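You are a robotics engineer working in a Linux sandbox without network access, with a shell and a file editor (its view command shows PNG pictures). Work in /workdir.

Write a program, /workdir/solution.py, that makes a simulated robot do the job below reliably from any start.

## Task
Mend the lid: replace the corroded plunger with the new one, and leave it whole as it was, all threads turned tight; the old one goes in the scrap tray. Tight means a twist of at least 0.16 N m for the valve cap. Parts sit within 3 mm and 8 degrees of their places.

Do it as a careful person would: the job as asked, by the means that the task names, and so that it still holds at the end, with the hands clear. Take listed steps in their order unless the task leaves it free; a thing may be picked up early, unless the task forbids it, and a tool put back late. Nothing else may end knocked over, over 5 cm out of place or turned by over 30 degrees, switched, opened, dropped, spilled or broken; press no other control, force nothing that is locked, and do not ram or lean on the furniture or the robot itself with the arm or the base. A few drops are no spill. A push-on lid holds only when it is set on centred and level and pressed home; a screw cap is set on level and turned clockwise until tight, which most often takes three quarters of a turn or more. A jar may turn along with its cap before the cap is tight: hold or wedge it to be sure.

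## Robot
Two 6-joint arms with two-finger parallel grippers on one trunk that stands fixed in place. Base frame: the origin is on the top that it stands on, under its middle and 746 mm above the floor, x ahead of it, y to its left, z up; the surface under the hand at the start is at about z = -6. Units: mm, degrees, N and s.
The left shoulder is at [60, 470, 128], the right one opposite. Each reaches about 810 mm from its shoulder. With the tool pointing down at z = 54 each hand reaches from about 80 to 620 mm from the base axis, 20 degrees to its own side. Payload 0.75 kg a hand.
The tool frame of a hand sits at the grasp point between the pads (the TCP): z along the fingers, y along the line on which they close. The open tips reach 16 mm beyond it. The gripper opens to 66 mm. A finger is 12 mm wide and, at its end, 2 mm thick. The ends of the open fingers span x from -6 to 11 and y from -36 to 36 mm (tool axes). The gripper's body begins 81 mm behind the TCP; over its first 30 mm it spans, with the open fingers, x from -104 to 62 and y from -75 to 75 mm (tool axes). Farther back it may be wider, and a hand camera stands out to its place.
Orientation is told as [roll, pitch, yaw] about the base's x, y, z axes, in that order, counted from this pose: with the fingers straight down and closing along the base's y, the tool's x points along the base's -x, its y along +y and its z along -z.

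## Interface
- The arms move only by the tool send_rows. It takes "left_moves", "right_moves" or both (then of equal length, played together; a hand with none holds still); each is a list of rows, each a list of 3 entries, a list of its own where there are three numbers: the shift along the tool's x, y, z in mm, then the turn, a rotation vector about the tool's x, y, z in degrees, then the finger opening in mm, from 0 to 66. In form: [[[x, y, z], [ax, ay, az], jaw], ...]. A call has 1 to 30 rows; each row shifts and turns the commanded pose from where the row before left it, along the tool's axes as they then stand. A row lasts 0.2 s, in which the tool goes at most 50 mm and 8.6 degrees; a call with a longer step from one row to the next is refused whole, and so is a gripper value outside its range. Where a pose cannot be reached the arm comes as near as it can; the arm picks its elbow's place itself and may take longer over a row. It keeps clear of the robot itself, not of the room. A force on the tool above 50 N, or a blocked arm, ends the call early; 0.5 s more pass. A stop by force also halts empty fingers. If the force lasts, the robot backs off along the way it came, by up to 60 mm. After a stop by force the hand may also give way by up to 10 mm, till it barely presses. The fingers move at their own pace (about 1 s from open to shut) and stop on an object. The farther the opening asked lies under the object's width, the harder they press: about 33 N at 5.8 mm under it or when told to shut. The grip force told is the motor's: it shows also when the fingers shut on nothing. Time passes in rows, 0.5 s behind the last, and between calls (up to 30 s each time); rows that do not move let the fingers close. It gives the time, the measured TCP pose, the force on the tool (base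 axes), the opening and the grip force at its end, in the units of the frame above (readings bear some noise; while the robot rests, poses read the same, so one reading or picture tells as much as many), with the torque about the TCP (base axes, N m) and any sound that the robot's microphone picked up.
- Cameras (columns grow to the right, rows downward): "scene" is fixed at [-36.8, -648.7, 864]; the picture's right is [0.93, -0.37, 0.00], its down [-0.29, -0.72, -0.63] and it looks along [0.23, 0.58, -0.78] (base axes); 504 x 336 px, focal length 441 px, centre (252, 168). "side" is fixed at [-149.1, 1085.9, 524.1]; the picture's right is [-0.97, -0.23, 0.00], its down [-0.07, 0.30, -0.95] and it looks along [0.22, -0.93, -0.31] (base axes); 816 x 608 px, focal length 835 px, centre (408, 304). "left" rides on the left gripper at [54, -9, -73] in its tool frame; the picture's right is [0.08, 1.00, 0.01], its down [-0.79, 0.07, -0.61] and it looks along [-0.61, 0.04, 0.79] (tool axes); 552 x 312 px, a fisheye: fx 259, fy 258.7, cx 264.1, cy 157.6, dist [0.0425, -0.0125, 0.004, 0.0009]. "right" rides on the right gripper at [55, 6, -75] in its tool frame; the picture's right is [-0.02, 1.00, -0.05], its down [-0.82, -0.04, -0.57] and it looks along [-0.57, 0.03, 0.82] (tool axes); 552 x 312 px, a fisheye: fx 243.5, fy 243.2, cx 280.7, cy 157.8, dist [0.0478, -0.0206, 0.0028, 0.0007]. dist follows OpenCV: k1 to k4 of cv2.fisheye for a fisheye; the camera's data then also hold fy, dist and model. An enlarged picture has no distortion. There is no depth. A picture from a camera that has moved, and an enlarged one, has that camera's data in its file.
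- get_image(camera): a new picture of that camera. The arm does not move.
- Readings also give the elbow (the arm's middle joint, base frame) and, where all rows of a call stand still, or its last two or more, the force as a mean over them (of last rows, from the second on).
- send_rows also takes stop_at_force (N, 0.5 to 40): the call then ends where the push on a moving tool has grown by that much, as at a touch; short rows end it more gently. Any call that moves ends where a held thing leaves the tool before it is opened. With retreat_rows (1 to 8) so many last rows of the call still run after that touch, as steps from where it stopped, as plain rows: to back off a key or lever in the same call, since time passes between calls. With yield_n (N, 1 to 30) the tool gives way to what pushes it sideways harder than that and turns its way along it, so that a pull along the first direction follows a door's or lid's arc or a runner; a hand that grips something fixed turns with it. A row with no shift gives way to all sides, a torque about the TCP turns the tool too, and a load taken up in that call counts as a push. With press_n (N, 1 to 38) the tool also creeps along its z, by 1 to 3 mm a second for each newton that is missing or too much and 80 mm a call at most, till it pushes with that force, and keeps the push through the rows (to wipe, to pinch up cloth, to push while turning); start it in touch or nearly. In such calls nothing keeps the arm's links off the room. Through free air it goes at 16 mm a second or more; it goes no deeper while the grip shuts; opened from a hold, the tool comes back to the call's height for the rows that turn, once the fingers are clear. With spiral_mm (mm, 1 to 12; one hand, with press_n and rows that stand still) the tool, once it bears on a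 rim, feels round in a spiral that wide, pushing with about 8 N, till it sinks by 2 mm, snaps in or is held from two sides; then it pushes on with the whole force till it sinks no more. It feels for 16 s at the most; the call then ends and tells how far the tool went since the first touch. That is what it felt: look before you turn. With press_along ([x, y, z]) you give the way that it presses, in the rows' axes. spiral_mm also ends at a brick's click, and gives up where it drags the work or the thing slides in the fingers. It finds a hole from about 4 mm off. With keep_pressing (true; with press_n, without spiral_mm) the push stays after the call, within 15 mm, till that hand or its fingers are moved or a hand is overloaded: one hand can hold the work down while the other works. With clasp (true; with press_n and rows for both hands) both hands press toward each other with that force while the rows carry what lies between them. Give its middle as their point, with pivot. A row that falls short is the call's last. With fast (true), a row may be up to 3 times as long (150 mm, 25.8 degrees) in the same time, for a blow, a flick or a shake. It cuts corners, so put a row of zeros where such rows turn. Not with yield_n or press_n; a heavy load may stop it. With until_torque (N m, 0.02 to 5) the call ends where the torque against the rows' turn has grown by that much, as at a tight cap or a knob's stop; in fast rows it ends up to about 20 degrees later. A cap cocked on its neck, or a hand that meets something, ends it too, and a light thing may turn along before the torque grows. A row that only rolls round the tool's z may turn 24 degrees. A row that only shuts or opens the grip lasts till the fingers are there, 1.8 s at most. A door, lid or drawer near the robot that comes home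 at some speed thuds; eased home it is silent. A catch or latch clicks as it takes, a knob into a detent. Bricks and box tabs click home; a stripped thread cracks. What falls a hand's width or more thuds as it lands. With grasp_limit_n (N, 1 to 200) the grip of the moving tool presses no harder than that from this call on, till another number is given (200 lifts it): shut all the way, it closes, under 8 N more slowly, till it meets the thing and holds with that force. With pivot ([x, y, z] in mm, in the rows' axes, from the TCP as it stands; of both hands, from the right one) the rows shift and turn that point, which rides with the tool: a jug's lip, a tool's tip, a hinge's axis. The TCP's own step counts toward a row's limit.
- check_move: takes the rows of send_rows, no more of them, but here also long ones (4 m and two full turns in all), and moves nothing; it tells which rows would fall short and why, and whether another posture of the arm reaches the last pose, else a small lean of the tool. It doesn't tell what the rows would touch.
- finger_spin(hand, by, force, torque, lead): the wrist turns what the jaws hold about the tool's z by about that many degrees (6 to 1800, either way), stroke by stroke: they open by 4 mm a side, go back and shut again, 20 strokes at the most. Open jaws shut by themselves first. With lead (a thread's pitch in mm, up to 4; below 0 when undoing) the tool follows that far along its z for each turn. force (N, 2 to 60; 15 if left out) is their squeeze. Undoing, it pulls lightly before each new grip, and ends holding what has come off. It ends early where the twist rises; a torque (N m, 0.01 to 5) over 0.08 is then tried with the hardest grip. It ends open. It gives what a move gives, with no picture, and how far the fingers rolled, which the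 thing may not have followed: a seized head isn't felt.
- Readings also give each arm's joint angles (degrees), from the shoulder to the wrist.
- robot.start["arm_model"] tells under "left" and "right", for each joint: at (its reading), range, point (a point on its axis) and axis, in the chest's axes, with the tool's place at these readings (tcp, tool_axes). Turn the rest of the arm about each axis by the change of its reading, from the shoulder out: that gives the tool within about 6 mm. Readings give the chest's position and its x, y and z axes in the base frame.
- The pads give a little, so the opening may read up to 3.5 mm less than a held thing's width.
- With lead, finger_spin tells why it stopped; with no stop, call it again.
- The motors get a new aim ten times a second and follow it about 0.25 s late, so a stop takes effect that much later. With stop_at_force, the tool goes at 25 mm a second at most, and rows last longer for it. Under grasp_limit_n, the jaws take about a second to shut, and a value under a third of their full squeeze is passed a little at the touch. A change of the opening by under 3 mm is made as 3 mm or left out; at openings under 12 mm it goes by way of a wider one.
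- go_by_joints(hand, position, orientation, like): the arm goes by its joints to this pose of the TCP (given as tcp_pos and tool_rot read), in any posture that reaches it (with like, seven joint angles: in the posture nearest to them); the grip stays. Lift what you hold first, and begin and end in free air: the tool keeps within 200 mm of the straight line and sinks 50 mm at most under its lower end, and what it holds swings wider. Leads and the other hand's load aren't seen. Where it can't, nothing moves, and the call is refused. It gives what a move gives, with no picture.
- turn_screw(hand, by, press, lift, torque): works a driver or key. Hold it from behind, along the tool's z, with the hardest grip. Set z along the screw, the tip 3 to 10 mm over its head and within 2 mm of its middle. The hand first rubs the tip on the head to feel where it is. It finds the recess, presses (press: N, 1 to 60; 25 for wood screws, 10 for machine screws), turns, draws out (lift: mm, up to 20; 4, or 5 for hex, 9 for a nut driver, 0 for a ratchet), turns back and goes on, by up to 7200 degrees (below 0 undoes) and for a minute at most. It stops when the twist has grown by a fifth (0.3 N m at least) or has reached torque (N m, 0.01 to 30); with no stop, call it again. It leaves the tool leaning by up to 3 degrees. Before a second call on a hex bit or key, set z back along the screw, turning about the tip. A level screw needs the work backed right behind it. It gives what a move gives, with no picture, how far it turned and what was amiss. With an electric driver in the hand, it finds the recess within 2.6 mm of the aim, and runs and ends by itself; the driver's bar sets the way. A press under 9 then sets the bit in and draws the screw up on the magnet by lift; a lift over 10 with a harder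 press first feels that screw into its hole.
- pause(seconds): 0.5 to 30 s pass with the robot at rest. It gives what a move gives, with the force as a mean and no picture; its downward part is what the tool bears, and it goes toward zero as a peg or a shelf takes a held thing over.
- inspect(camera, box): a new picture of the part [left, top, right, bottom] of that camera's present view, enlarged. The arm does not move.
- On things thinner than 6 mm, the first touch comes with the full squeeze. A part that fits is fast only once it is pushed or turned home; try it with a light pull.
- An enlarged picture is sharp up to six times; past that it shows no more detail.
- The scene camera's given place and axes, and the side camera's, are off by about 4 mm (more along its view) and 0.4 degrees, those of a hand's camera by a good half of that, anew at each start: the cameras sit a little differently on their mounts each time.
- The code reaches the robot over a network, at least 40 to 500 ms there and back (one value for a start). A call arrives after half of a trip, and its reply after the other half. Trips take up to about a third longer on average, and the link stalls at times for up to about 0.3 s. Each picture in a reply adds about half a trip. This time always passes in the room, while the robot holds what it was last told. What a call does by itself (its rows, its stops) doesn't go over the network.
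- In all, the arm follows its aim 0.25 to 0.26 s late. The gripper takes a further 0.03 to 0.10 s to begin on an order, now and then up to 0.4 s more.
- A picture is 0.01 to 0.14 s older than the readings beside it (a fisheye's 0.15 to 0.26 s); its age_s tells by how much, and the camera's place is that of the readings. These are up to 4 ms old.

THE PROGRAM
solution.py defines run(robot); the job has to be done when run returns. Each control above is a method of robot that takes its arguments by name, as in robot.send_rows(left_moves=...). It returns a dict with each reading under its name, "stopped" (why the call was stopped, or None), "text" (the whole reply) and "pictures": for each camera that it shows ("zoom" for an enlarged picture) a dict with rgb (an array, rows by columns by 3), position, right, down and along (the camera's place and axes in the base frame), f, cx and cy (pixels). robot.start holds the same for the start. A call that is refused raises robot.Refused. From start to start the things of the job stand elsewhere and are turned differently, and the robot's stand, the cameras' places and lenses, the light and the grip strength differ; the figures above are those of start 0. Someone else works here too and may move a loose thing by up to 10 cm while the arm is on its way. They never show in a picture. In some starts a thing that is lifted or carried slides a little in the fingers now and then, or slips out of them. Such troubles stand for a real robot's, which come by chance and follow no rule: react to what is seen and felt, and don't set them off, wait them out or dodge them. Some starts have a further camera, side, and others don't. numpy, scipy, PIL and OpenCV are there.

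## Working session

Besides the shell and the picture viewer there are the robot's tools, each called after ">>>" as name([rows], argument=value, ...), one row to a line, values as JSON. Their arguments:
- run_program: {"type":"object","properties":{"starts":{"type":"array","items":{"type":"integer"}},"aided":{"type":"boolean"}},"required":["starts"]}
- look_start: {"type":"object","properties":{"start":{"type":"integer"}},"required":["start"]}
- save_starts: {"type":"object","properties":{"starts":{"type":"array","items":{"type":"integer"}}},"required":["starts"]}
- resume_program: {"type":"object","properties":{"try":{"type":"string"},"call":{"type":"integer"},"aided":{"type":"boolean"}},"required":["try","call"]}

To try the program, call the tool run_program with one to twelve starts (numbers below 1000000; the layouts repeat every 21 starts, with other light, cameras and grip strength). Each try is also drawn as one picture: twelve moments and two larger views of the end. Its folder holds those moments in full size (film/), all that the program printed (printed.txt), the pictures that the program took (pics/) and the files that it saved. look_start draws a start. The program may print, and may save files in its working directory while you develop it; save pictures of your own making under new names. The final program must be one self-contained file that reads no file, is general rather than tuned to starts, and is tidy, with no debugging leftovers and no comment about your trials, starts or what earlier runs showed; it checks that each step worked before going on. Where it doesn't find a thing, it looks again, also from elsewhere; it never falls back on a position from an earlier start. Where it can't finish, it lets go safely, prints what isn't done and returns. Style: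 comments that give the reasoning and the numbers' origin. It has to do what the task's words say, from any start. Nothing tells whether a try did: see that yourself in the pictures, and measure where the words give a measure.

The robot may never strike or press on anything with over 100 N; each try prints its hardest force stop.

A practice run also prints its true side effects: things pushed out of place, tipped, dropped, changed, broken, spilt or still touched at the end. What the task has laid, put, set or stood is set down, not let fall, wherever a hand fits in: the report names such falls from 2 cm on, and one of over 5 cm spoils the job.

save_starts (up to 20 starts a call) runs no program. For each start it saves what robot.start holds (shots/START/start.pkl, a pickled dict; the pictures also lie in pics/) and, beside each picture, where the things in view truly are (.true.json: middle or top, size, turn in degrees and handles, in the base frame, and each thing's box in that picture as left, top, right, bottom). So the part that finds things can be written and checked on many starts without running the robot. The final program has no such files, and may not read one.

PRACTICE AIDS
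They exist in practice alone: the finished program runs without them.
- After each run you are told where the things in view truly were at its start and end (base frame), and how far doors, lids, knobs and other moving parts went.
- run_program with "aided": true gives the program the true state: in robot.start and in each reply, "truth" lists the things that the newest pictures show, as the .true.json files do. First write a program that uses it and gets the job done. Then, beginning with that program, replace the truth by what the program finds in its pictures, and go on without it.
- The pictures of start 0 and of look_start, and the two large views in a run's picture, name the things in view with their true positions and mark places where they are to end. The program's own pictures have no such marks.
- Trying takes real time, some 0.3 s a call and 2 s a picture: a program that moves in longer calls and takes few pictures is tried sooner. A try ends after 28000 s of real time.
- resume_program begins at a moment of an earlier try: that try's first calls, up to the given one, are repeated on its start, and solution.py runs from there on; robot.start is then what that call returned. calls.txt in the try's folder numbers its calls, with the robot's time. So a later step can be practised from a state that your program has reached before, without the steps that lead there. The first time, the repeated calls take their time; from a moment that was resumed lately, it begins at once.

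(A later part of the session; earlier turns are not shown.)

```bash
cd /workdir && cat src/60_job.py | head -300
```

```text
class Job(Bench):
    """The repair itself."""

    # Lean and bank for the hand that holds the lid: as far back as leaves its gripper 32 mm over the table.
    TILTS = ((-28.0, 28.0), (-28.0, -28.0), (0.0, 45.0), (0.0, -45.0))
    TIGHT = 0.28    # N m: the 0.16 that is asked, and three times the 0.04 by which the reading scatters

    def __init__(self, robot):
        super().__init__(robot)
        self.hold = None     # while one hand presses on the lid: its angle on the lid and its attitude
        self.offset = None   # from where the turning hand sees that place to where the holding hand reads it
        self.failed = []     # the tool's axes in holds that came to nothing
        self.tight = False

    def do(self):
        self.find_lid()
        self.find_tray()
        self.find(self.new)
        self.use(self.hands[0])
        home = self.lid.pos
        self.bring(self.cap, TABLE)
        self.bring(self.old, TRAY)
        self.bring(self.new, VALVE)
        for _ in range(6):
            if not self.tight:
                self.bring(self.cap, VALVE)
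                try:
                    self.tighten()
                except Trouble as trouble:
                    self.recover(self.cap, trouble)
        if not self.tight:
            raise Trouble("the valve cap does not come tight")
        if norm((home - self.lid.pos) * FLAT) > 25:
            self.slide_lid((home - self.lid.pos) * FLAT)

    def bring(self, part, goal):
        """Move a part to its goal step by step. Each step starts from where the part has been seen to be."""
        troubles = 0
        for _ in range(30):
            if part.place == goal:
                return
            dbg('==', part.name, part.place, '->', goal)
            try:
                if part.place == LOST:
                    self.trace(part)
                elif part.place == VALVE:
                    self.take_off(part)
                elif part.place != HELD:
                    self.pick(part)
                elif goal == TABLE or not (self.delivers(self.hand, part) and self.well_held(part)):
                    self.set_down(part)
                elif goal == TRAY:
                    self.scrap(part)
                else:
                    self.put_on(part)
            except Trouble as trouble:
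                troubles += 1
                if troubles > 7:
                    raise
                self.recover(part, trouble)
        raise Trouble(f"the {part.name} cannot be got {goal}")

    def recover(self, part, trouble):
        """Back off after a step that failed, keeping hold of a part that is still in the fingers."""
        print("Trying again:", trouble)
        hand = self.hand
        if hand.held is None or part.place != HELD or hand.width < 4:
            hand.release()
            part.place = LOST if part.place == HELD else part.place
        hand.glide(hand.drawn_in(hand.over(hand.pos), hand.attitude()), step=10.0)
        self.leave_lid()
        if isinstance(trouble, LidMoved):
            self.view_lid(hand)
            if part.place == VALVE:
                self.check_valve(part)

    def destination(self, part):
        return self.tray if part is self.old else self.valve()

    def delivers(self, hand, part):
        """Whether the hand reaches the part's destination, with 15 mm to spare for aiming."""
        return hand.serves(hand.before(self.destination(part), -15.0))

    def well_held(self, part):
        """What goes on the valve has to point along the fingers, within 15 degrees."""
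        return part is self.old or self.hand.held.rot[2, 2] < -0.966

    def check_valve(self, part):
        """See whether the part is on the valve: the lid has to fit the picture better with it than without.
        The camera looks along the lid's radius, as from the side a higher valve looks like a turned lid."""
        hand, pos = self.use(self.hand), self.valve(part.home + part.height) + 30 * UP
        hand.jaw = OPEN
        hand.travel(pos, self.easiest_yaw(part, pos, lambda yaw: 8.0 * heading(yaw) @ self.lid.rot[:, 0]))
        view, rim = self.watch_rim()
        found = []
        for part.place in (LOST, VALVE):
            found.append((self.fit_lid(view, rim, part), (part.place, self.lid)))
        part.place, self.lid = best(found)[1]
        return part.place == VALVE

    def trace(self, part):
        """Look for a part that is gone. If it fell, it may have landed on the valve."""
        if part.pose or not self.hand.serves(self.valve()) or not self.check_valve(part):
            self.find(part)

    def easiest_yaw(self, part, pos, dislike):
        """The yaw at which the working hand has most room at pos; dislike(yaw) decides among equals."""
        for yaw in sorted(range(0, 360, 10), key=lambda yaw: self.crowding(part, pos, yaw, 0.0) + dislike(yaw)):
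            if self.hand.serves(pos, yaw):
                return yaw
        raise Trouble(f"the {self.hand.hand} arm does not reach {pos.round()}")

    def yaw_at_valve(self, part):
        """With the lid lying across the picture, the fingers hide least of it."""
        pos, across = self.valve() + 20 * UP, self.lid.rot[:, 0]
        return self.easiest_yaw(part, pos, lambda yaw: 5 * abs(heading(yaw) @ across) + abs(self.hand.roll(pos, yaw)) / 40)

    def choose_grip(self, part, pose, hands, first_look=False, most=np.inf):
        """The best way to take the part from the table, as (cost, hand, yaw, lean).

        The gripper clears the table from a lean of -40 to one of 50, so one grip can turn a part by a right
        angle: from its side onto its foot, or from its head onto its side. Other grips only move it."""
        axis, ways = pose.rot[:, 2], []
        yaws = product(np.arange(0.0, 360.0, 15.0), [0])
        if abs(axis[2]) < 0.7:   # on its side: square to it, or at need askew, for the pads to swing it into line
            yaws = product(bearing(axis) + np.arange(0.0, 360.0, 90.0), (0, 14, -14, 28, -28))
        for square, askew in yaws:
            for lean in (0.0, -20.0, 25.0, -40.0, 50.0):
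                yaw, held = square + askew, axis @ tool_axes(square, lean)
                if first_look or axis[2] > 0.7 or part is self.old:
                    cost = 15.0 + abs(lean) / 2 if lean else 0.0
                elif axis[2] < -0.7:
                    cost = 0.0 if abs(lean) > 30 else 8.0 + abs(lean)
                else:
                    cost = 0.0 if abs(held[1]) < 0.7 and -45 < lean_for(held) < 55 else 8.0 + abs(lean) / 2
                cost += abs(askew) / 2 + 20.0 * abs(held[1])   # end to end only where a finger cannot get beside it
                if cost < most:
                    pos = part.tcp_for(pose, yaw, lean)
                    cost += self.crowding(part, pos, yaw, lean)
                    ways += [(cost + extra + abs(hand.roll(pos, yaw)) / 100
                              - 3.0 * (abs(wrap(yaw - hand.yaw)) < 8 and lean == hand.lean), hand, yaw, lean, pos)
                             for hand, extra in hands]
        for cost, hand, yaw, lean, pos in sorted(ways, key=lambda way: way[0]):
            if cost < most and hand.serves(pos, yaw, lean):
                return cost, hand, yaw, lean
        return most, None, 0.0, 0.0

    def pick(self, part):
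        """Take a part from the table. It is looked at afresh at each stop, as someone may have moved it."""
        hands = [(hand, 12.0 * (not self.delivers(hand, part)) + norm(part.pose.pos - hand.shoulder) / 100)
                 for hand in self.hands]
        for look in range(5):
            cost, hand, yaw, lean = self.choose_grip(part, part.pose, hands, first_look=look == 0, most=280.0)
            dbg('plan', round(cost, 1), hand and hand.hand, yaw, lean)
            if hand is None:
                part.place = LOST
                raise Trouble(f"no hand can get at the {part.name}")
            if look and hand is self.hand and abs(wrap(yaw - hand.yaw)) < 8 and lean == hand.lean:
                break
            self.use(hand).jaw = OPEN
            height = 40 + 12 * (len(part.vain) % 3)   # after a look in vain, from another height
            hand.travel(part.tcp_for(part.pose, yaw, lean) + height * UP, yaw, lean)
            self.spot(part)
            if part is self.old and self.in_tray(part):
                part.place = TRAY
                return
            if lean < 30:
                self.table.see(hand.look(), hand.level, part.pose)
        across = np.ptp(part.pose.hull() @ tool_axes(yaw, lean)[:, 1])
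        hand.jaw = min(max(part.opening, across + 18.0), OPEN)
        hand.glide(part.tcp_for(part.pose, yaw, lean) + (part.radius + 14) * UP, yaw, lean, step=5.0)
        self.spot(part)
        pos = part.tcp_for(part.pose, yaw, lean)
        if norm((pos - hand.pos) * FLAT) > 9:
            raise Trouble(f"the {part.name} has moved")
        if abs(part.pose.rot[2, 2]) > 0.7:
            hand.settle(pos)
        else:   # the fingertips have to get under the middle of a part that lies on its side: feel for the table
            hand.settle(pos + 4 * UP)
            hand.lower(pos - 7 * UP)
        hand.grip(part.pose)
        part.place, part.pose = HELD, None
        hand.glide(hand.pos + 30 * UP, step=6.0)
        hand.check_load()

    def choose_spot(self, part, lean):
        """Where and at what yaw to put the held part down, so that it can well be taken again: (TCP, yaw, pose)."""
        hand = self.hand
        taker = hand if self.delivers(hand, part) else hand.other
        spots = MIDDLE * FLAT + hand.level * UP + grid((140, 20), (340, 20), (0, 1))
        room = np.minimum(self.table.to_thing[self.table.at(spots)], norm(spots - self.lid.pos) - 75 * self.lid.scale)
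        for other in self.parts:
            if other.place == TABLE:
                room = np.minimum(room, norm(spots - other.pose.middle()) - 35)
        costs = np.maximum(50 - room, 0) / 2 + norm(spots - self.destination(part)) / 50
        lowest, choice = 60.0, None
        for spot, cost in sorted(zip(spots[room > 22], costs[room > 22]), key=lambda pair: pair[1]):
            for roll in (0, -30, 30, -60, 60, -90, 90, -120, 120, -145, 145):
                yaw = hand.azimuth(spot) - roll
                pose = hand.held.carried(0.0, tool_axes(yaw, lean))
                pos = spot - pose.middle() * FLAT - pose.hull()[:, 2].min() * UP
                total = cost + self.crowding(part, pos, yaw, lean)
                if total < lowest - 1 and hand.serves(pos, yaw, lean):
                    total += max(self.choose_grip(part, pose.nudged(pos), [(taker, 0.0)], most=8.0)[0] - 2, 0) * 4
                    if total < lowest:
                        lowest, choice = total, (pos, yaw, pose.nudged(pos))
            if cost > lowest - 1:
                break
        dbg('spot for', part.name, lowest, choice and choice[:2], lean)
        if choice is None:
            raise Trouble(f"there is no room to put the {part.name} down")
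        return choice

    def set_down(self, part):
        """Put the held part on the table: on its foot if the wrist can lean so, otherwise on its side."""
        axis = self.hand.held.rot[:, 2]
        lean = lean_for(axis) if abs(axis[1]) < 0.7 else 0.0
        if not -48 < lean < 58:
            lean = np.clip((lean + 175.0) % 180.0 - 85.0, -40.0, 50.0)
        pos, yaw, pose = self.choose_spot(part, lean)
        self.hand.travel(pos + 28 * UP, yaw, lean)
        self.let_down(part, pose.middle(), 0.0)

    def let_down(self, part, point, floor):
        """Lower the held part at point till it touches, let go, and see where it stays."""
        hand, upright = self.hand, self.hand.held.carried(0.0, self.hand.rot).rot[2, 2] > 0.9
        hand.check_load()
        lean = np.clip(lean_for(hand.held.rot[:, 2]), -48.0, 58.0) if upright and not floor else hand.lean
        pose = hand.held.carried(0.0, tool_axes(hand.yaw, lean))
        pos = (point - pose.middle()) * FLAT + (hand.level + floor - pose.hull()[:, 2].min()) * UP
        doubt = (6.0 + abs(lean) / 5) * UP   # an upright hand knows its height to 3 mm, a leaning one to 11
        hand.settle(pos + doubt, lean=lean, within=3.0)
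        hand.lower(pos - doubt)
        dbg('touch', hand.pos - pos, truth=True)
        part.place, part.pose = TABLE, hand.held.carried(hand.pos, hand.rot)
        hand.release()
        hand.glide(hand.pos + 35 * UP, step=6.0)
        hand.fingers(OPEN)
        self.spot(part, floor)

    def in_tray(self, part):
        """Whether the hand's camera shows the tray's red round the part."""
        view, middle = self.hand.look(), part.pose.middle()
        tray = tray_in(view, self.hand.level, self.lid)
        tones, seen = view.tones(middle + 20 * heading(np.arange(0, 360, 10.0)))
        dbg('in tray', tray, middle, (tones[seen] @ RED > 0.37).mean(), seen.sum())
        return tray is not None and norm(tray - middle) < 75 and (tones[seen] @ RED > 0.37).sum() > 0.45 * seen.sum()

    def scrap(self, part):
        hand = self.hand
        for _ in range(4):   # the tray may have been moved: follow it till the hand is over its middle
            yaw = self.easiest_yaw(part, self.tray + 45 * UP, lambda yaw: abs(wrap(yaw - hand.yaw)) / 40)
            hand.travel(hand.over(self.tray), yaw)
            tray = tray_in(hand.look(), hand.level, self.lid)
            dbg('tray', tray, truth=True)
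            if tray is None:
                self.set_down(part)
                return self.find_tray()
            moved, self.tray = norm((tray - self.tray) * FLAT), tray
            if moved < 15:
                break
        hand.glide(self.tray + 65 * UP, step=15.0)
        self.let_down(part, self.tray, 4.0)   # the tray's floor is 4 thick
        if self.in_tray(part):
            part.place = TRAY

    def reach_round(self, part, yaw):
        """Bring the open fingers round the part on the valve."""
        hand, top = self.hand, part.home + part.height
        again = norm(hand.pos - self.valve(top)) < 15   # they are round it already
        if again:
            hand.jaw = part.opening
            hand.spin(hand.roll(hand.pos, yaw) - hand.roll(hand.pos, hand.yaw))
        else:
            hand.jaw = OPEN
            hand.travel(self.valve(top) + 30 * UP, yaw)
        self.watch_lid()
        if norm((self.valve() - hand.pos) * FLAT) > 20 and self.hold:
            raise LidMoved("the lid has moved under the hand that holds it")
        if norm((self.valve() - hand.pos) * FLAT) > 10:
            hand.travel(self.valve(top) + 30 * UP, yaw)
            self.watch_lid()
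        if part is self.cap:   # on the wrist's axis, or turning it would drag the lid about
            pos = self.valve(top + part.rise - 1.0)
            if again:          # half a turn carries it across that axis, which so lies half way to where it is now
                pos -= np.clip((pos - hand.pos) / 2, -2.3, 2.3) * FLAT
        else:                  # with the fingertips 4 mm above the seat, or they would take the seat
            pos = self.valve() - tool_axes(yaw, 0.0) @ [2.5, 0.0, TIP + 4.0]
        hand.jaw = part.opening
        dbg('round', (pos - hand.pos) @ hand.rot)
        if norm((pos - hand.pos) * [1.0, 1.0, 0.7]) > 2.8:
            hand.settle(pos, yaw, within=1.5 if part is self.cap else 0.8)

    def lifts_free(self):
        """Lift what the fingers hold on the valve by 9 mm and see that the lid stays down; if not, put it back."""
        hand, pos, before = self.hand, self.hand.pos, self.valve()
        hand.glide(pos + 9 * UP, step=2.0)
        with suppress(LidMoved):
            came = self.watch_rim(tilt=2.0)[1].at([VALVE_X, 0, SEAT_TOP]) - before
            dbg('lift', hand.pos - pos, came, truth=True)
```

```bash
cd /workdir && cat src/60_job.py | tail -n +301
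```

```text
            if (hand.pos - pos)[2] > max(2 * came[2], 3.0):
                return True
        hand.glide(pos, step=2.0)
        hand.release()
        return False

    def take_off(self, part):
        if part is self.cap:
            self.unscrew()
        else:
            self.use(self.hand_for(self.valve(), self.destination(part)))
            self.reach_round(part, self.yaw_at_valve(part))
            self.hand.grip(self.on_valve(part))
            if not self.lifts_free():
                raise Trouble(f"the lid comes up with the {part.name}")
        part.place, part.pose = HELD, None
        self.hand.glide(self.hand.pos + (part.mouth - part.home + 2) * UP, step=3.0)
        self.hand.check_load()
        self.leave_lid()

    def press_point(self, angle, attitude):
        """The TCP for the shut fingertips to touch the dome at this angle from the valve, where it is still flat."""
        return self.lid.at(52 * heading(angle) + 15.5 * UP) - TIP * tool_axes(*attitude)[:, 2]

    def plan_hold(self, least):
        """How one hand can hold the lid while the other's wrist has at least so many degrees to roll, with 20 mm
        between the grippers: (turner, its range of roll, holder, its angle on the lid, its attitude), or None."""
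        cap, rolls, ways = self.valve(self.cap.home + self.cap.height), np.arange(-150.0, 151.0, 10.0), []
        shut, opened = hand_balls(0.0), hand_balls(self.cap.opening)
        for turner, holder in [(hand, hand.other) for hand in self.hands if hand.serves(cap)]:
            balls = np.array([opened[:, :3] @ tool_axes(turner.azimuth(cap) - roll, 0.0).T for roll in rolls])
            swept = np.array([stop + balls for stop in (cap, turner.over(cap), turner.before(cap, 50.0))])
            for angle, roll, tilt in product((100, 120, 135, 225, 240, 260), rolls, self.TILTS):
                attitude = (holder.azimuth(self.lid.pos) - roll, *tilt)
                pos, axes = self.press_point(angle, attitude), tool_axes(*attitude)
                cramp = self.crowding(None, pos, *attitude) if axes[1, 2] * holder.sign > 0 else np.inf   # on its own side
                if cramp < 10:
                    gaps = (norm(swept[..., None, :] - pos - shut[:, :3] @ axes.T) - shut[:, 3]).min(3) - opened[:, 3]
                    ends = np.flatnonzero(np.diff(np.r_[0, gaps.min((0, 2)) > 20, 0])).reshape(-1, 2) - [0, 1]
                    worth = abs(wrap(angle)) - 10 * cramp - 80 * sum(abs(axes - other).max() < 0.25 for other in self.failed)
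                    ways += [(worth + last - first, pos, (turner, (first, last), holder, angle, attitude))
                             for first, last in rolls[ends] if last - first >= least]
        for _, pos, plan in sorted(ways, key=lambda way: -way[0]):
            if plan[2].serves(pos, *plan[4]):
                return plan
        return None

    def better_place(self):
        """The shortest shift over bare table that brings the lid to where both hands can work on it."""
        lid, disc = self.lid, grid((108, 6), (108, 6), (0, 1))
        loose = [part.pose.middle() for part in self.parts if part.place == TABLE]

        def clear(shift, margin):
            ground = disc[norm(disc) < 75 * lid.scale + margin] + shift
            ground = lid.pos + ground[norm(ground) > 75 * lid.scale + 25]
            return (self.table.to_bare[self.table.at(ground)] < 8).all() and all(
                norm(point - lid.pos - shift) > 75 * lid.scale + 20 for point in loose)

        for margin, far, way in product((20, 8, 0), range(20, 161, 15), sorted(range(-90, 91, 15), key=abs)):
            towards = heading(way - 90.0 * np.sign(lid.pos[1]))
            if all(clear(along * towards, margin) for along in range(10, far + 11, 20)):
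                self.lid = lid.nudged(far * towards)
                plan, self.lid = self.plan_hold(70.0), lid
                if plan:
                    return (far + 10) * towards   # with something to spare
        raise Trouble("there is no room for both hands at the lid")

    def slide_lid(self, shift):
        """Draw the lid over the table by the valve cap."""
        hand = self.use(self.hand_for(self.valve(), self.valve() + shift))
        dbg('slide', shift)
        self.reach_round(self.cap, self.yaw_at_valve(self.cap))
        hand.grip(self.on_valve(self.cap))
        begin = hand.pos
        hand.glide(begin + shift, step=3.0)
        self.lid = self.lid.nudged((hand.pos - begin) * FLAT)
        hand.release()
        hand.glide(hand.pos + 30 * UP, step=6.0)
        self.watch_lid()

    def hold_lid(self):
        """Press the lid onto the table with one hand, since it would turn with the cap long before that is tight.
        The other hand is then the one at work; returns the range in which its wrist may roll."""
        for hand in self.hands:
            if not hand.trued:
                self.use(hand)
        plan = self.plan_hold(40.0)
        if plan is None:
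            self.slide_lid(self.better_place())
            plan = self.plan_hold(40.0)
        if plan is None:
            raise Trouble("there is no room for both hands at the lid")
        turner, rolls, holder, angle, attitude = plan
        dbg('hold', turner.hand, rolls, angle, attitude)
        self.failed.append(tool_axes(*attitude))   # till it has served
        self.use(holder).jaw = OPEN
        holder.travel(self.press_point(angle, attitude) + 50 * UP, *attitude)
        upright = self.lid   # tilted, a hand misreads its place by up to 3 cm: what it sees is right for itself alone
        self.watch_lid()
        pos, self.lid = self.press_point(angle, attitude), upright
        if norm(pos - self.press_point(angle, attitude)) > 50:
            raise LidMoved("the lid is not where it was")
        holder.fingers(0.0)
        holder.settle(pos + 5 * UP, within=2.5)
        self.press_down(holder)
        dbg('holding', holder.pos - pos, holder.force, truth=True)
        self.hand, self.hold, self.offset = turner, (angle, attitude), None
        return rolls

    def press_down(self, holder):
        if not holder.lower(holder.pos - 15 * UP):
            raise LidMoved("the fingers do not meet the lid")
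        holder.push(5.0)

    def keep_hold(self):
        """The lid creeps under the strokes: go after it before the holding fingers slide down its dome."""
        holder, pos = self.hand.other, self.press_point(*self.hold)
        if self.offset is None:
            self.offset = holder.pos - pos
        if norm(pos + self.offset - holder.pos) > 6.0:
            dbg('follow', pos + self.offset - holder.pos)
            holder.glide(holder.pos * FLAT + (pos + self.offset + 6.0) * UP, step=3.0)
            holder.glide(pos + self.offset + 8 * UP, step=3.0)
            holder.glide(pos + self.offset + 3 * UP, step=3.0)
            self.press_down(holder)
        # A tight cap drags at the fingertips with 4 N. While it is loose, a lighter press makes the lid creep less.
        holder.push(10.0 if self.cap.rise < 2.0 else 5.0)
        dbg('press', holder.pushing, holder.force, pos + self.offset - holder.pos)

    def leave_lid(self):
        """End the hold. The turning hand goes first: beside it the other has no room to straighten up."""
        if self.hold:
            hand, self.hold = self.hand, None
            hand.travel(hand.before(hand.pos), hand.yaw)
            hand.park()
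            self.use(hand)

    def grip_cap(self, roll):
        """Grip the cap for the next stroke. The wrist takes its roll before it comes near the other hand."""
        hand, yaw = self.hand, self.hand.azimuth(self.valve()) - roll
        if norm((hand.pos - self.valve()) * FLAT) > 50:
            hand.travel(hand.before(self.valve()), yaw)
        self.reach_round(self.cap, yaw)
        self.keep_hold()
        hand.grip(self.on_valve(self.cap))

    def unscrew(self):
        """Turn the cap off in strokes. Its thread holds for up to three and a half turns."""
        first, last = self.hold_lid()
        for turned in np.arange(last - first, 2000.0, last - first):
            self.grip_cap(last)
            self.hand.spin(-15.0, 4.0)
            dbg('break', self.hand.twist, self.hand.force)
            self.hand.spin(first - last + 15.0, 12.0)
            dbg('stroke', turned, self.hand.twist, self.hand.width, truth=True)
            if turned < 1260.0:
                self.hand.release()
            elif self.lifts_free():
                self.failed.pop()
                return
        raise Trouble("the valve cap does not come off")

    def put_on(self, part):
        """Lower the held part onto the valve. The camera judges its place along the tool's x least well,
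        so if it lands on the rim, the next tries lie a little to either side along that axis."""
        hand, yaw = self.hand, self.yaw_at_valve(part)

        def tcp(height, aside=0.0):
            axes = tool_axes(yaw, lean_for(hand.held.rot[:, 2]))
            return self.valve(height) + aside * heading(yaw) - axes @ hand.held.pos

        hand.travel(tcp(part.mouth + 22), yaw)
        self.watch_lid()
        for aside in (0.0, 0.0, 1.8, -1.8):
            hand.glide(tcp(part.mouth + 14), yaw, lean_for(hand.held.rot[:, 2]), step=5.0)
            self.watch_lid()
            hand.check_load()
            if not self.well_held(part):
                return
            hand.settle(tcp(part.mouth + 4, aside), yaw, lean_for(hand.held.rot[:, 2]))
            dbg('aligned', hand.pos - tcp(part.mouth + 4, aside), truth=True)
            hand.lower(tcp(part.home - 5, aside))
            dbg('down', hand.pos - tcp(part.home), truth=True)
            if hand.pos[2] < tcp(part.home + 8)[2]:
                break
            hand.glide(hand.pos * FLAT + tcp(part.mouth + 8) * UP, step=3.0)
        else:
            self.set_down(part)   # a new grip may sit better
            raise Trouble(f"the {part.name} does not go onto the valve")
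        hand.release()
        part.place = VALVE
        hand.glide(hand.pos + 25 * UP, step=5.0)
        if not self.check_valve(part):
            raise Trouble(f"the {part.name} did not stay on the valve")
        if part is self.new and part.rise > 4.5:   # its play in the seat can look like a rise of 3
            self.take_off(part)
            raise Trouble(f"the {part.name} does not go right into its seat")

    def twist_after(self, angle):
        self.hand.spin(angle, 6.1)
        return self.hand.twist

    def takes_torque(self, last, idle):
        """One stroke up to the roll last, step by step, till the cap is tight. From the moment that it seats, its
        torque grows by 0.02 N m a degree, hence the short steps. Where the pads slip first, a steady 0.21 will do."""
        hand, felt = self.hand, [0.0] * 10
        while (left := last - hand.roll(hand.pos, hand.yaw)) > 3.0:
            felt.append(self.twist_after(min(left, 12.0) if max(felt[-2:]) < 0.12 else 2.5) - idle)
            if np.median(felt[-3:]) > self.TIGHT or np.mean(felt[-10:]) > 0.21 < np.mean(felt[-4:]):
                dbg('felt', idle, [round(float(f), 2) for f in felt[10:]], truth=True)
                return True
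        dbg('turn', idle, [round(float(f), 2) for f in felt[10:]], truth=True)
        return False

    def tighten(self):
        """Turn the cap on in strokes till it takes the torque, and see that it is right down on its nut."""
        first, last = self.hold_lid()
        hand = self.hand
        idle = np.median([self.twist_after(2.5) for _ in range(11)])   # the wrist's own friction
        for _ in range(int(1500 / (last - first)) + 2):   # it may take a whole turn to find its thread
            self.grip_cap(first)
            hand.push(3.0)
            tight = self.takes_torque(last, idle)
            hand.push(0.0)
            hand.release()
            if tight:
                break
        else:
            raise Trouble("the valve cap does not take its thread")
        hand.glide(hand.pos + 25 * UP, step=5.0)
        self.leave_lid()
        if not self.check_valve(self.cap) or self.cap.rise > 3.6:   # off its thread it stands 5 high; the camera errs by up to 3
            self.bring(self.cap, TABLE)
            raise Trouble("the valve cap jammed before it was down")
        self.tight = True

    def finish(self):
        """Put down what is still held and take the hands clear."""
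        with suppress(Trouble):
            if self.hold and self.cap.place != HELD:
                self.hand.release()
            self.leave_lid()
        for part in self.parts:
            if part.place == HELD:
                with suppress(Trouble):
                    self.set_down(part)
        for hand in self.hands:
            with suppress(Trouble):
                if hand.jaw == 0:
                    hand.release()
                hand.park()


def run(robot):
    job = Job(robot)
    try:
        job.do()
        print("Done: the new plunger is in, the valve cap is tight, and the corroded plunger is in the scrap tray.")
    except (Trouble, robot.Refused) as trouble:
        print(f"Not done: {trouble}.")
    job.finish()
    if not job.tight:
        print("; ".join(f"the {part.name} is {part.place}" for part in job.parts) + "; the cap has not been tightened.")
```

```bash
cd /workdir && cat src/30_view.py src/35_shapes.py src/40_hand.py
```

```text
class View:
    """One picture, with its camera's place in some frame."""

    def __init__(self, picture, eye=None, axes=None):
        self.rgb = picture["rgb"]
        self.eye = np.array(picture["position"] if eye is None else eye, float)
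        self.axes = camera_axes(picture) if axes is None else axes
        self.focal = np.array([picture["f"], picture.get("fy", picture["f"])])
        self.centre = np.array([picture["cx"], picture["cy"]]) - 0.5   # pixels are counted by their middles
        self.bend = np.array(picture["dist"]) if picture.get("model") == "fisheye" else None
        self.size = np.array(self.rgb.shape[1::-1])
        self.clear = np.ones(self.rgb.shape[:2], np.uint8)             # 0 where the hand is in the way
        # On a log scale an edge is as strong in the shade as in the light; the 16 keeps grain down.
        self.tone = np.log(cv2.GaussianBlur(self.rgb.astype(np.float32), (0, 0), 0.9) + 16.0)

    def stretch(self, angle):
        return 1.0 + sum(k * angle ** (2 * i + 2) for i, k in enumerate(self.bend))

    def project(self, points):
        local = (points - self.eye) @ self.axes
        if self.bend is None:
            flat = local[..., :2] / np.maximum(local[..., 2:], 1.0)
        else:
            angle = np.arctan2(norm(local[..., :2]), local[..., 2])
            flat = unit(local[..., :2]) * (angle * self.stretch(angle))[..., None]
        return self.centre + self.focal * flat

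    def rays(self, pixels):
        flat = (pixels - self.centre) / self.focal
        if self.bend is not None:
            angle = norm(flat)
            for _ in range(8):
                angle = norm(flat) / self.stretch(angle)
            flat = unit(flat) * np.tan(np.minimum(angle, 1.5))[..., None]
        return unit(np.concatenate([flat, np.ones_like(flat[..., :1])], -1)) @ self.axes.T

    def on_level(self, pixels, height):
        rays = self.rays(pixels)
        return self.eye + rays * (height - self.eye[2]) / np.minimum(rays[..., 2:], -0.05)

    def pixels_per_mm(self, point):
        return self.focal[0] / norm(point - self.eye)

    def cells(self, pixels):
        """Rows and columns of these pixels, and whether each of them shows the room."""
        whole = np.rint(pixels).astype(np.int32)
        inside = np.clip(whole, 3, self.size - 4)
        rows, columns = inside[..., 1], inside[..., 0]
        return rows, columns, (rows == whole[..., 1]) & (columns == whole[..., 0]) & (self.clear[rows, columns] > 0)

    def tones(self, points):
        """The tone that the picture has at these points, and whether it shows them."""
        rows, columns, seen = self.cells(self.project(points))
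        return self.tone[rows, columns], seen

    def hide(self, points, margin=0.012):
        """Mark what lies behind the convex body of these points, and a margin in radians, as unseen."""
        hull = cv2.convexHull(np.rint(np.clip(self.project(points), -2e4, 2e4)).astype(np.int32))
        cv2.fillConvexPoly(self.clear, hull, 0)
        cv2.polylines(self.clear, [hull], True, 0, int(2 * margin * self.focal[0]) + 3)

    def normals(self, points, tangents):
        pixels = self.project(points)
        return pixels, unit(self.project(points + 0.1 * tangents) - pixels)[:, ::-1] * [1, -1]

    @cached_property
    def gradient(self):
        """The steepest colour channel's slope at each pixel, and the slope that mere grain gives."""
        dx, dy = (cv2.Sobel(self.tone, cv2.CV_32F, *order, scale=0.125) for order in ((1, 0), (0, 1)))
        steepest = (dx * dx + dy * dy).argmax(2)[..., None]
        dx, dy = (np.take_along_axis(d, steepest, 2)[..., 0] for d in (dx, dy))
        return dx, dy, max(float(np.median(np.hypot(dx, dy)[self.clear > 0])), 0.004)

    @cached_property
    def distances(self):
        """For each of 12 directions, every pixel's distance from the nearest edge that runs that way."""
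        dx, dy, grain = self.gradient
        gain = 100.0 / grain
        edges = cv2.Canny((dx * gain).astype(np.int16), (dy * gain).astype(np.int16), 250, 500, L2gradient=True) > 0
        angle = np.arctan2(dy, dx) * 12 / np.pi
        return np.array([cv2.distanceTransform((~edges | (abs((angle - k + 6) % 12 - 6) > 1.3)).astype(np.uint8),
                                               cv2.DIST_L2, 3) for k in range(12)])

    def match(self, points, tangents, shifts, slack):
        """For each shift of an outline, how much of it lies on edges of the picture: 0 to 1. slack is in pixels."""
        normals = self.normals(points + shifts.mean(0), tangents)[1]
        way = np.rint(np.arctan2(normals[:, 1], normals[:, 0]) * 12 / np.pi).astype(int) % 12
        rows, columns, seen = self.cells(self.project(points + shifts[:, None]))
        near = np.maximum(0.0, 1.0 - (self.distances[way, rows, columns] / slack) ** 2)
        return (near * seen).sum(1) / np.maximum(seen.sum(1), 0.4 * len(points))

    def edges_near(self, points, tangents, reach):
        """The picture's edge across each outline point, within reach pixels: place, normal, and whether found."""
        pixels, normals = self.normals(points, tangents)
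        steps = np.arange(-reach - 1.0, reach + 1.01, 0.25)
        across = (pixels[:, None] + steps[:, None] * normals[:, None]).astype(np.float32)
        tones = cv2.remap(self.tone, across[..., 0], across[..., 1], cv2.INTER_CUBIC, borderMode=cv2.BORDER_REPLICATE)
        slope = abs(tones[:, 6:] - tones[:, :-6]).max(2) / 1.5
        peak = slope[:, 1:-1] * (slope[:, 1:-1] >= np.maximum(slope[:, 2:], slope[:, :-2]))
        peak *= peak > 2.5 * self.gradient[2]
        chosen = (np.sqrt(peak) * np.exp(-(steps[4:-4] / reach) ** 2)).argmax(1)
        found = pixels + steps[4:-4][chosen, None] * normals
        return found, normals, (peak.max(1) > 0) & self.cells(found)[2]


def camera_axes(picture):
    return Rotation.from_matrix(np.array([picture[k] for k in ("right", "down", "along")]).T).as_matrix()


class Shape:
    """A part made of upright turned pieces (x, [(radius, height), ...]), with the circles that show as edges."""

    def __init__(self, pieces, rings, lines=()):
        self.pieces = [(x, np.array(profile, float)) for x, profile in pieces]
        self.rings, self.lines = list(rings), list(lines)

    def __add__(self, other):
        return Shape(self.pieces + other.pieces, self.rings + other.rings, self.lines + other.lines)

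    def moved(self, dx, dz):
        return Shape([(x + dx, profile + [0, dz]) for x, profile in self.pieces],
                     [(x + dx, r, z + dz) for x, r, z in self.rings])

    @cached_property
    def hull(self):
        around = heading(np.arange(0, 360, 20.0))
        return np.vstack([r * around + [x, 0, z] for x, profile in self.pieces for r, z in profile])

    def outline(self, eye):
        """Points and tangents of the edges that can be seen from eye, in the part's own frame."""
        points, tangents, lines = [], [], list(self.lines)
        for x, r, z in self.rings:
            angles = np.linspace(0, 360, int(14 * r ** 0.55), endpoint=False)
            points.append(r * heading(angles) + [x, 0, z])
            tangents.append(heading(angles + 90))
        for x, profile in self.pieces:
            towards = eye[:2] - [x, 0]
            for (r0, z0), (r1, z1) in zip(profile, profile[1:]):
                if r0 == r1 and z1 - z0 > 6 and norm(towards) > r0:   # a wall shows where the view grazes it
                    for side in (-1, 1):
                        out = r0 * heading(bearing(towards) + side * np.degrees(np.arccos(r0 / norm(towards))))
                        lines.append((out + [x, 0, z0], out + [x, 0, z1]))
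        for a, b in lines:
            count = int(norm(np.cross(b - a, unit(eye - a))) / 1.2)
            points.append(a + np.outer(np.arange(count) + 0.5, b - a) / max(count, 1))
            tangents.append(np.tile(unit(b - a), (count, 1)))
        points, tangents = np.vstack(points), np.vstack(tangents)
        seen = self.shows(points, eye)
        return points[seen], tangents[seen]

    def shows(self, points, eye):
        """Which of these points the part itself does not hide from eye."""
        sight = points[:, None] + unit(eye - points)[:, None] * np.geomspace(0.6, 70, 16)[:, None]
        seen = np.ones(len(points), bool)
        for x, profile in self.pieces:
            wall = np.interp(sight[..., 2], profile[:, 1], profile[:, 0], left=0, right=0)
            seen &= (norm(sight[..., :2] - [x, 0]) > wall - 0.05).all(1)
        return seen


class Pose:
    """A shape at some place, turn and scale."""

    def __init__(self, shape, pos, rot, scale):
        self.shape, self.pos, self.rot, self.scale = shape, np.array(pos, float), rot, scale

    def at(self, local):
        return self.pos + self.scale * np.asarray(local, float) @ self.rot.T

    def outline(self, view):
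        points, tangents = self.shape.outline((view.eye - self.pos) @ self.rot / self.scale)
        return self.at(points), tangents @ self.rot.T

    def nudged(self, shift, twist=(0, 0, 0), about=None):
        about, step = self.pos if about is None else about, turn(twist)
        return Pose(self.shape, about + step @ (self.pos - about) + shift, step @ self.rot, self.scale)

    def carried(self, pos, rot):
        """This pose, given in some frame, in the frame in which that one has the place pos and the axes rot."""
        return Pose(self.shape, pos + rot @ self.pos, rot @ self.rot, self.scale)

    def hull(self):
        return self.at(self.shape.hull)

    def middle(self):
        return self.at(UP * self.shape.hull[:, 2].max() / 2)

    def as_(self, shape):
        return Pose(shape, self.pos, self.rot, self.scale)

    def slid(self, eye, ratio):
        """The pose that looks the same from eye but is larger and farther by this ratio."""
        return Pose(self.shape, eye + ratio * (self.pos - eye), self.rot, self.scale * ratio)

    def score(self, view, slack=2.0):
        return float(view.match(*self.outline(view), np.zeros((1, 3)), slack)[0])

    def search(self, view, shifts, step):
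        """The best of these shifts, which lie step mm apart, as (score, pose)."""
        scores = view.match(*self.outline(view), shifts, max(1.5, 1.2 * step * view.pixels_per_mm(self.pos)))
        return float(scores.max()), self.nudged(shifts[scores.argmax()])

    def fit(self, view, spread, reach=(6, 4, 3, 2, 2)):
        """Pull the outline onto the picture's edges. spread tells how far (3 x mm, 3 x degrees) it may be off."""
        pose, moved, spread = self, np.zeros(6), np.maximum(spread, 1e-3)
        for pixels in reach:
            points, tangents = pose.outline(view)
            found, normals, good = view.edges_near(points, tangents, pixels)
            points, found, normals = points[good], found[good], normals[good]
            lever, here = np.radians(points - pose.pos), view.project(points)
            ways = list(np.eye(3)) + [np.cross(axis, lever) for axis in np.eye(3)]
            slopes = np.stack([((view.project(points + 0.01 * w) - here) * normals).sum(1) / 0.01 for w in ways], 1)
            miss, step = ((found - here) * normals).sum(1), np.zeros(6)
            for _ in range(6):   # Cauchy weights let stray edges go
                weighted = slopes.T / (1.0 + ((miss - slopes @ step) / (0.3 * pixels)) ** 2)
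                step = np.linalg.solve(weighted @ slopes + np.diag(spread ** -2.0),
                                       weighted @ miss - moved / spread ** 2)
            pose, moved = pose.nudged(step[:3], step[3:]), moved + step
        return pose


def finger(side, opening, back):
    """The four corners of a finger's cross-section, back mm behind its tip, in the tool's axes.
    The numbers are a fit of straight edges to pictures of the fingers."""
    front, rear = 8.57 + 0.2 * back, -1.24 - 0.348 * back
    inner, outer = opening / 2 + 0.093 * back, opening / 2 + 1.3 + 0.447 * back
    return np.array([[x, side * y, TIP - back] for x, y in ((front, outer), (front, inner), (rear, inner), (rear, outer))])


def finger_edges(opening):
    ends = [(finger(side, opening, 0), finger(side, opening, 28)) for side in (-1, 1)]
    return Shape([], [], [line for tip, back in ends
                          for line in ((tip[0], back[0]), (tip[1], tip[2]), (tip[2], back[2]))])


def hand_balls(opening):
    """Balls (x, y, z, radius) in the tool's axes that cover the fingers, their rails, the bracket, camera and wrist."""
    half = [(3 - 0.07 * back, opening / 2 + 1 + 0.27 * back, TIP - back, 4 + 0.2 * back) for back in (4, 14, 28, 50, 75)]
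    half += [(0, 55, -95, 22), (-80, 14, -102, 26), (52, 0, -80, 12), (0, 0, -125, 32), (0, 0, -165, 32), (0, 0, -205, 40)]
    return np.vstack([half, np.array(half) * [1, -1, 1, 1]])


# The parts as measured in close pictures, for a lid 150 mm across; all of them scale with the lid.
# Heights count from each part's foot, and the lid's x points from its middle to the valve.
PLUNGER = Shape([(0, [(3, 0), (4.5, 3), (4.5, 14), (7, 14.01), (7, 26), (6, 27)])],
                [(0, 3, 0), (0, 4.5, 5.6), (0, 7, 14), (0, 7, 26), (0, 6, 27)])
CAP = Shape([(0, [(13, 0), (13, 12), (13.75, 12.01), (13.75, 30), (12, 33)])],
            [(0, 8.3, 0), (0, 13, 0), (0, 12, 33), (0, 1.8, 33)])
RIM = Shape([], [(0, 75.2, 4)])
VALVE_X, SEAT_TOP, NUT_TOP = 36.0, 40.0, 25.0
NUT = 13.6 * heading(np.arange(30.0, 400.0, 60.0)) + [VALVE_X, 0, NUT_TOP]
LID = RIM + Shape([(0, [(75.2, 0), (75.2, 4), (66, 10), (52, 15.5), (36, 19), (0, 21)]),        # dome
                   (0, [(11, 21), (11, 25)]),                                                   # boss
                   (-36, [(11, 29), (11, 43), (9, 45.8)]),                                      # vent weight
                   (VALVE_X, [(11.7, 19), (11.7, NUT_TOP), (8, 25.01), (8, 39), (7, SEAT_TOP)])],  # seat
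                  [(0, 11, 25), (0, 6.9, 25), (-36, 9, 45.8)], zip(NUT, NUT[1:]))
SEAT_MOUTH = Shape([], [(VALVE_X, 7.1, SEAT_TOP), (VALVE_X, 5.8, SEAT_TOP)])

# Weights of the log tones of red, green and blue that bring out each colour.
BRASS, VERDIGRIS, RED = (0.0, 1.0, -1.0), (-1.0, 1.0, 0.0), (1.0, -1.0, 0.0)
VALVE, TABLE, TRAY, HELD, LOST = "on the valve", "on the table", "in the scrap tray", "in a hand", "not found"


class Part:
    """A loose part. On the valve its foot enters at the height mouth, and comes to rest at the height home."""

    def __init__(self, name, shape, tint, mouth, home, place):
        self.name, self.shape, self.tint = name, shape, np.array(tint, np.float32)
        self.mouth, self.home, self.place = mouth, home, place
        self.radius, self.height = shape.pieces[0][1].max(0)
        self.top = Shape(shape.pieces, [ring for ring in shape.rings if ring[2] == self.height])
        self.rise = 0.0                         # how far it stands above its home
        self.opening = 2 * self.radius + 28.0   # of the fingers that come to take it
        self.pose = None                        # where it was last seen off the valve
        self.vain = []                          # where a closer look did not find it

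    def tcp_for(self, pose, yaw, lean):
        """Where the TCP goes to take the part 6 mm from its top, or from its foot if that is up. The fingertips
        then reach nearly one radius beyond that point, which is as far as they can when it lies on the table."""
        point = pose.at(UP * (6.0 if pose.rot[2, 2] < -0.7 else self.height - 6.0))
        return point - tool_axes(yaw, lean) @ [2.5 + 0.06 * lean, 0.0, TIP + 2.0 - self.radius * pose.scale]


def enlarge(robot, camera, view, point, radius):
    """An enlarged picture of what lies within radius of a point, as far as the camera's field goes."""
    point = np.asarray(point, float)
    half = int(min(view.focal[0] * np.arctan(radius / norm(point - view.eye)), view.size[1] / 2))
    middle = np.clip(view.project(point), half, view.size - half).astype(int)
    return robot.inspect(camera=camera, box=np.r_[middle - half, middle + half].tolist())["pictures"]["zoom"]


class FixedCamera:
    def __init__(self, robot, name):
        self.robot, self.name, self.whole = robot, name, View(robot.start["pictures"][name])

    def look(self, point=None, radius=None):
        if point is None:
            return View(self.robot.get_image(camera=self.name)["pictures"][self.name])
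        return View(enlarge(self.robot, self.name, self.whole, point, radius))


def round_trunk(point):
    """The nearest point at which the gripper, 110 wide at its bracket, can turn freely beside the trunk's pole."""
    pole = np.array([-30.0, 0.0, point[2]])   # it leans back: this is where it is at the gripper's height
    return pole + unit(point - pole) * max(norm(point - pole), 155.0)


class Hand(Arm):
    """An arm with its camera, and with what it holds."""

    def __init__(self, robot, hand):
        super().__init__(robot, hand)
        self.lens = robot.start["pictures"][hand]
        self.eye_told = self.rot_read.T @ (self.lens["position"] - self.pos)
        self.eye_axes = self.rot_read.T @ camera_axes(self.lens)
        self.eye = self.eye_told         # in the tool's axes; find_eye() puts it right
        self.level = MIDDLE[2]           # the table's height as this arm reads it
        self.trued = False               # whether skew, eye and level have been measured
        self.held = None                 # the held part's pose in the tool's axes

    def snap(self, point=None, radius=None):
        """A picture: the whole fisheye, or enlarged round a point that is given in the tool's axes."""
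        if point is None:
            return self.robot.get_image(camera=self.hand)["pictures"][self.hand]
        return enlarge(self.robot, self.hand, View(self.lens, self.eye, self.eye_axes), point, radius)

    def find_eye(self):
        """The camera sits some millimetres off its given place: measure it against the open fingers."""
        view = View(self.snap([3, 0, 10], 48), self.eye_told, self.eye_axes)
        fingers = Pose(finger_edges(self.width), np.zeros(3), np.eye(3), 1.0)
        fingers = fingers.search(view, grid((9, 1), (8, 1), (10, 2)), 1.0)[1].fit(view, [3, 3, 3, 0, 0, 0])
        dbg('eye', fingers.pos, fingers.score(view), pic=(view, fingers))
        if fingers.score(view) > 0.5:
            self.eye = self.eye_told - fingers.pos

    def view_from(self, picture, pos, rot):
        """The picture as taken with the tool at pos and rot, with the fingers blanked out."""
        view = View(picture, pos + rot @ self.eye, rot @ self.eye_axes)
        for side in (-1, 1):
            view.hide(pos + np.vstack([finger(side, self.width, back) for back in (0, 70)]) @ rot.T)
        return view

    def view_of(self, picture):
        read = camera_axes(picture) @ self.eye_axes.T   # a picture tells the tool's pose finer than the readings do
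        pos, rot = picture["position"] - read @ self.eye_told, self.correction(self.q) @ read
        view = self.view_from(picture, pos, rot)
        if self.held:
            view.hide(self.held.carried(pos, rot).hull())
        return view

    def look(self, point=None, radius=None):
        return self.view_of(self.snap(None if point is None else (point - self.pos) @ self.rot, radius))

    def over(self, pos):
        """The point above pos from which a held part (34 below the TCP) passes over the lid (62 high)."""
        return pos * FLAT + max(pos[2], self.level + 108.0) * UP

    def before(self, pos, back=120.0):
        """A point over the way from the shoulder to pos."""
        return self.over(pos - back * heading(self.azimuth(pos)))

    def drawn_in(self, pos, attitude=(0.0, 0.0)):
        """The point nearest to pos, at its height, that the tool reaches."""
        out = pos - self.WRIST * tool_axes(*attitude)[:, 2] - self.shoulder
        return pos - unit(out * FLAT) * max(norm(out * FLAT) - np.sqrt((self.REACH - 8) ** 2 - out[2] ** 2), 0.0)

    def serves(self, pos, yaw=None, lean=0.0, bank=0.0):
        return self.reaches(self.over(pos), yaw, lean, bank) and (not lean and not bank or (
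            self.reaches(pos, yaw, lean, bank) and self.reaches(self.drawn_in(self.over(pos)), yaw)))

    def travel(self, pos, yaw, lean=0.0, bank=0.0):
        """Go up, across with the tool upright and clear of the trunk, and down to pos."""
        pos, now, then = np.array(pos, float), (self.yaw, self.lean, self.bank), (yaw, lean, bank)
        if norm((pos - self.pos) * FLAT) > 25 or abs(wrap(np.subtract(now, then))).max() > 17:
            leave, arrive = self.drawn_in(self.over(self.pos)), self.drawn_in(self.over(pos))
            legs = [(self.drawn_in(self.over(self.pos), now), now, None), (leave, (self.yaw, 0.0, 0.0), None),
                    (round_trunk(leave), (self.yaw, 0.0, 0.0), None), (round_trunk(arrive), (yaw, 0.0, 0.0), round_trunk),
                    (arrive, (yaw, 0.0, 0.0), None), (self.drawn_in(self.over(pos), then), then, None)]
            last = self.pos
            for point, attitude, detour in legs:
                if norm(point - last) > 3 or attitude != (self.yaw, self.lean, self.bank):
                    self.glide(point, *attitude, detour=detour)
                    last = point
        self.glide(pos, *then, step=15.0)

    def park(self):
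        """Beside the arm's own foot, out of the other arm's way and high over the pot."""
        pos = np.array([240.0, -420.0 * self.sign, 250.0])
        if norm(self.pos - pos) > 20:
            back = np.minimum(self.pos, [200.0, np.inf, np.inf])   # first away from the leaflet
            self.travel(self.drawn_in(self.over(back)), self.yaw)
            self.travel(pos, 0.0)

    def grip(self, pose):
        """Shut the fingers on the part that stands at pose."""
        self.fingers(0.0)
        self.held = pose.carried(-self.pos @ self.rot, self.rot.T)
        across = np.ptp(self.held.hull()[:, 1])
        dbg('grip', self.width, across, self.held.pos, self.held.rot[:, 2])
        if not 0.4 * across < self.width < across + 3:
            raise Trouble("the fingers missed the part")
        if abs(self.held.rot[1, 2]) < 0.7:   # the flat pads centre a round part and turn it into their plane
            axis, middle = self.held.rot[:, 2], self.held.middle()
            self.held = self.held.nudged([0, -middle[1], 0], np.degrees(np.cross(axis, unit(axis * [1, 0, 1]))), middle)

    def check_load(self):
        """See how the part now sits in the fingers: it may have slid or swung between the pads."""
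        if self.width < 4:
            raise Trouble("the part slipped out of the fingers")
        middle = self.held.middle()
        view = self.view_from(self.snap(middle, 32), np.zeros(3), np.eye(3))
        found = []
        for swing in range(-30, 31, 6):
            score, pose = self.held.nudged(0, [0, swing, 0], middle).search(view, grid((6, 0.6), (1.2, 0.6), (8, 0.8)), 0.5)
            found.append((score - 0.003 * abs(swing) - 0.01 * norm(pose.middle() - middle), pose))
        pose = best(found)[1].fit(view, [1, 1, 1, 1, 2, 0])
        dbg('load', self.held.pos, '->', pose.pos, np.degrees(pose.rot[:2, 2]), round(pose.score(view, 3), 2), np.round([f[0] for f in found], 2), pic=(view, pose))
        if pose.score(view, 3) > 0.3:
            self.held = pose

    def release(self):
        self.fingers(min(self.width + 18.0, OPEN))
        self.held = None
```

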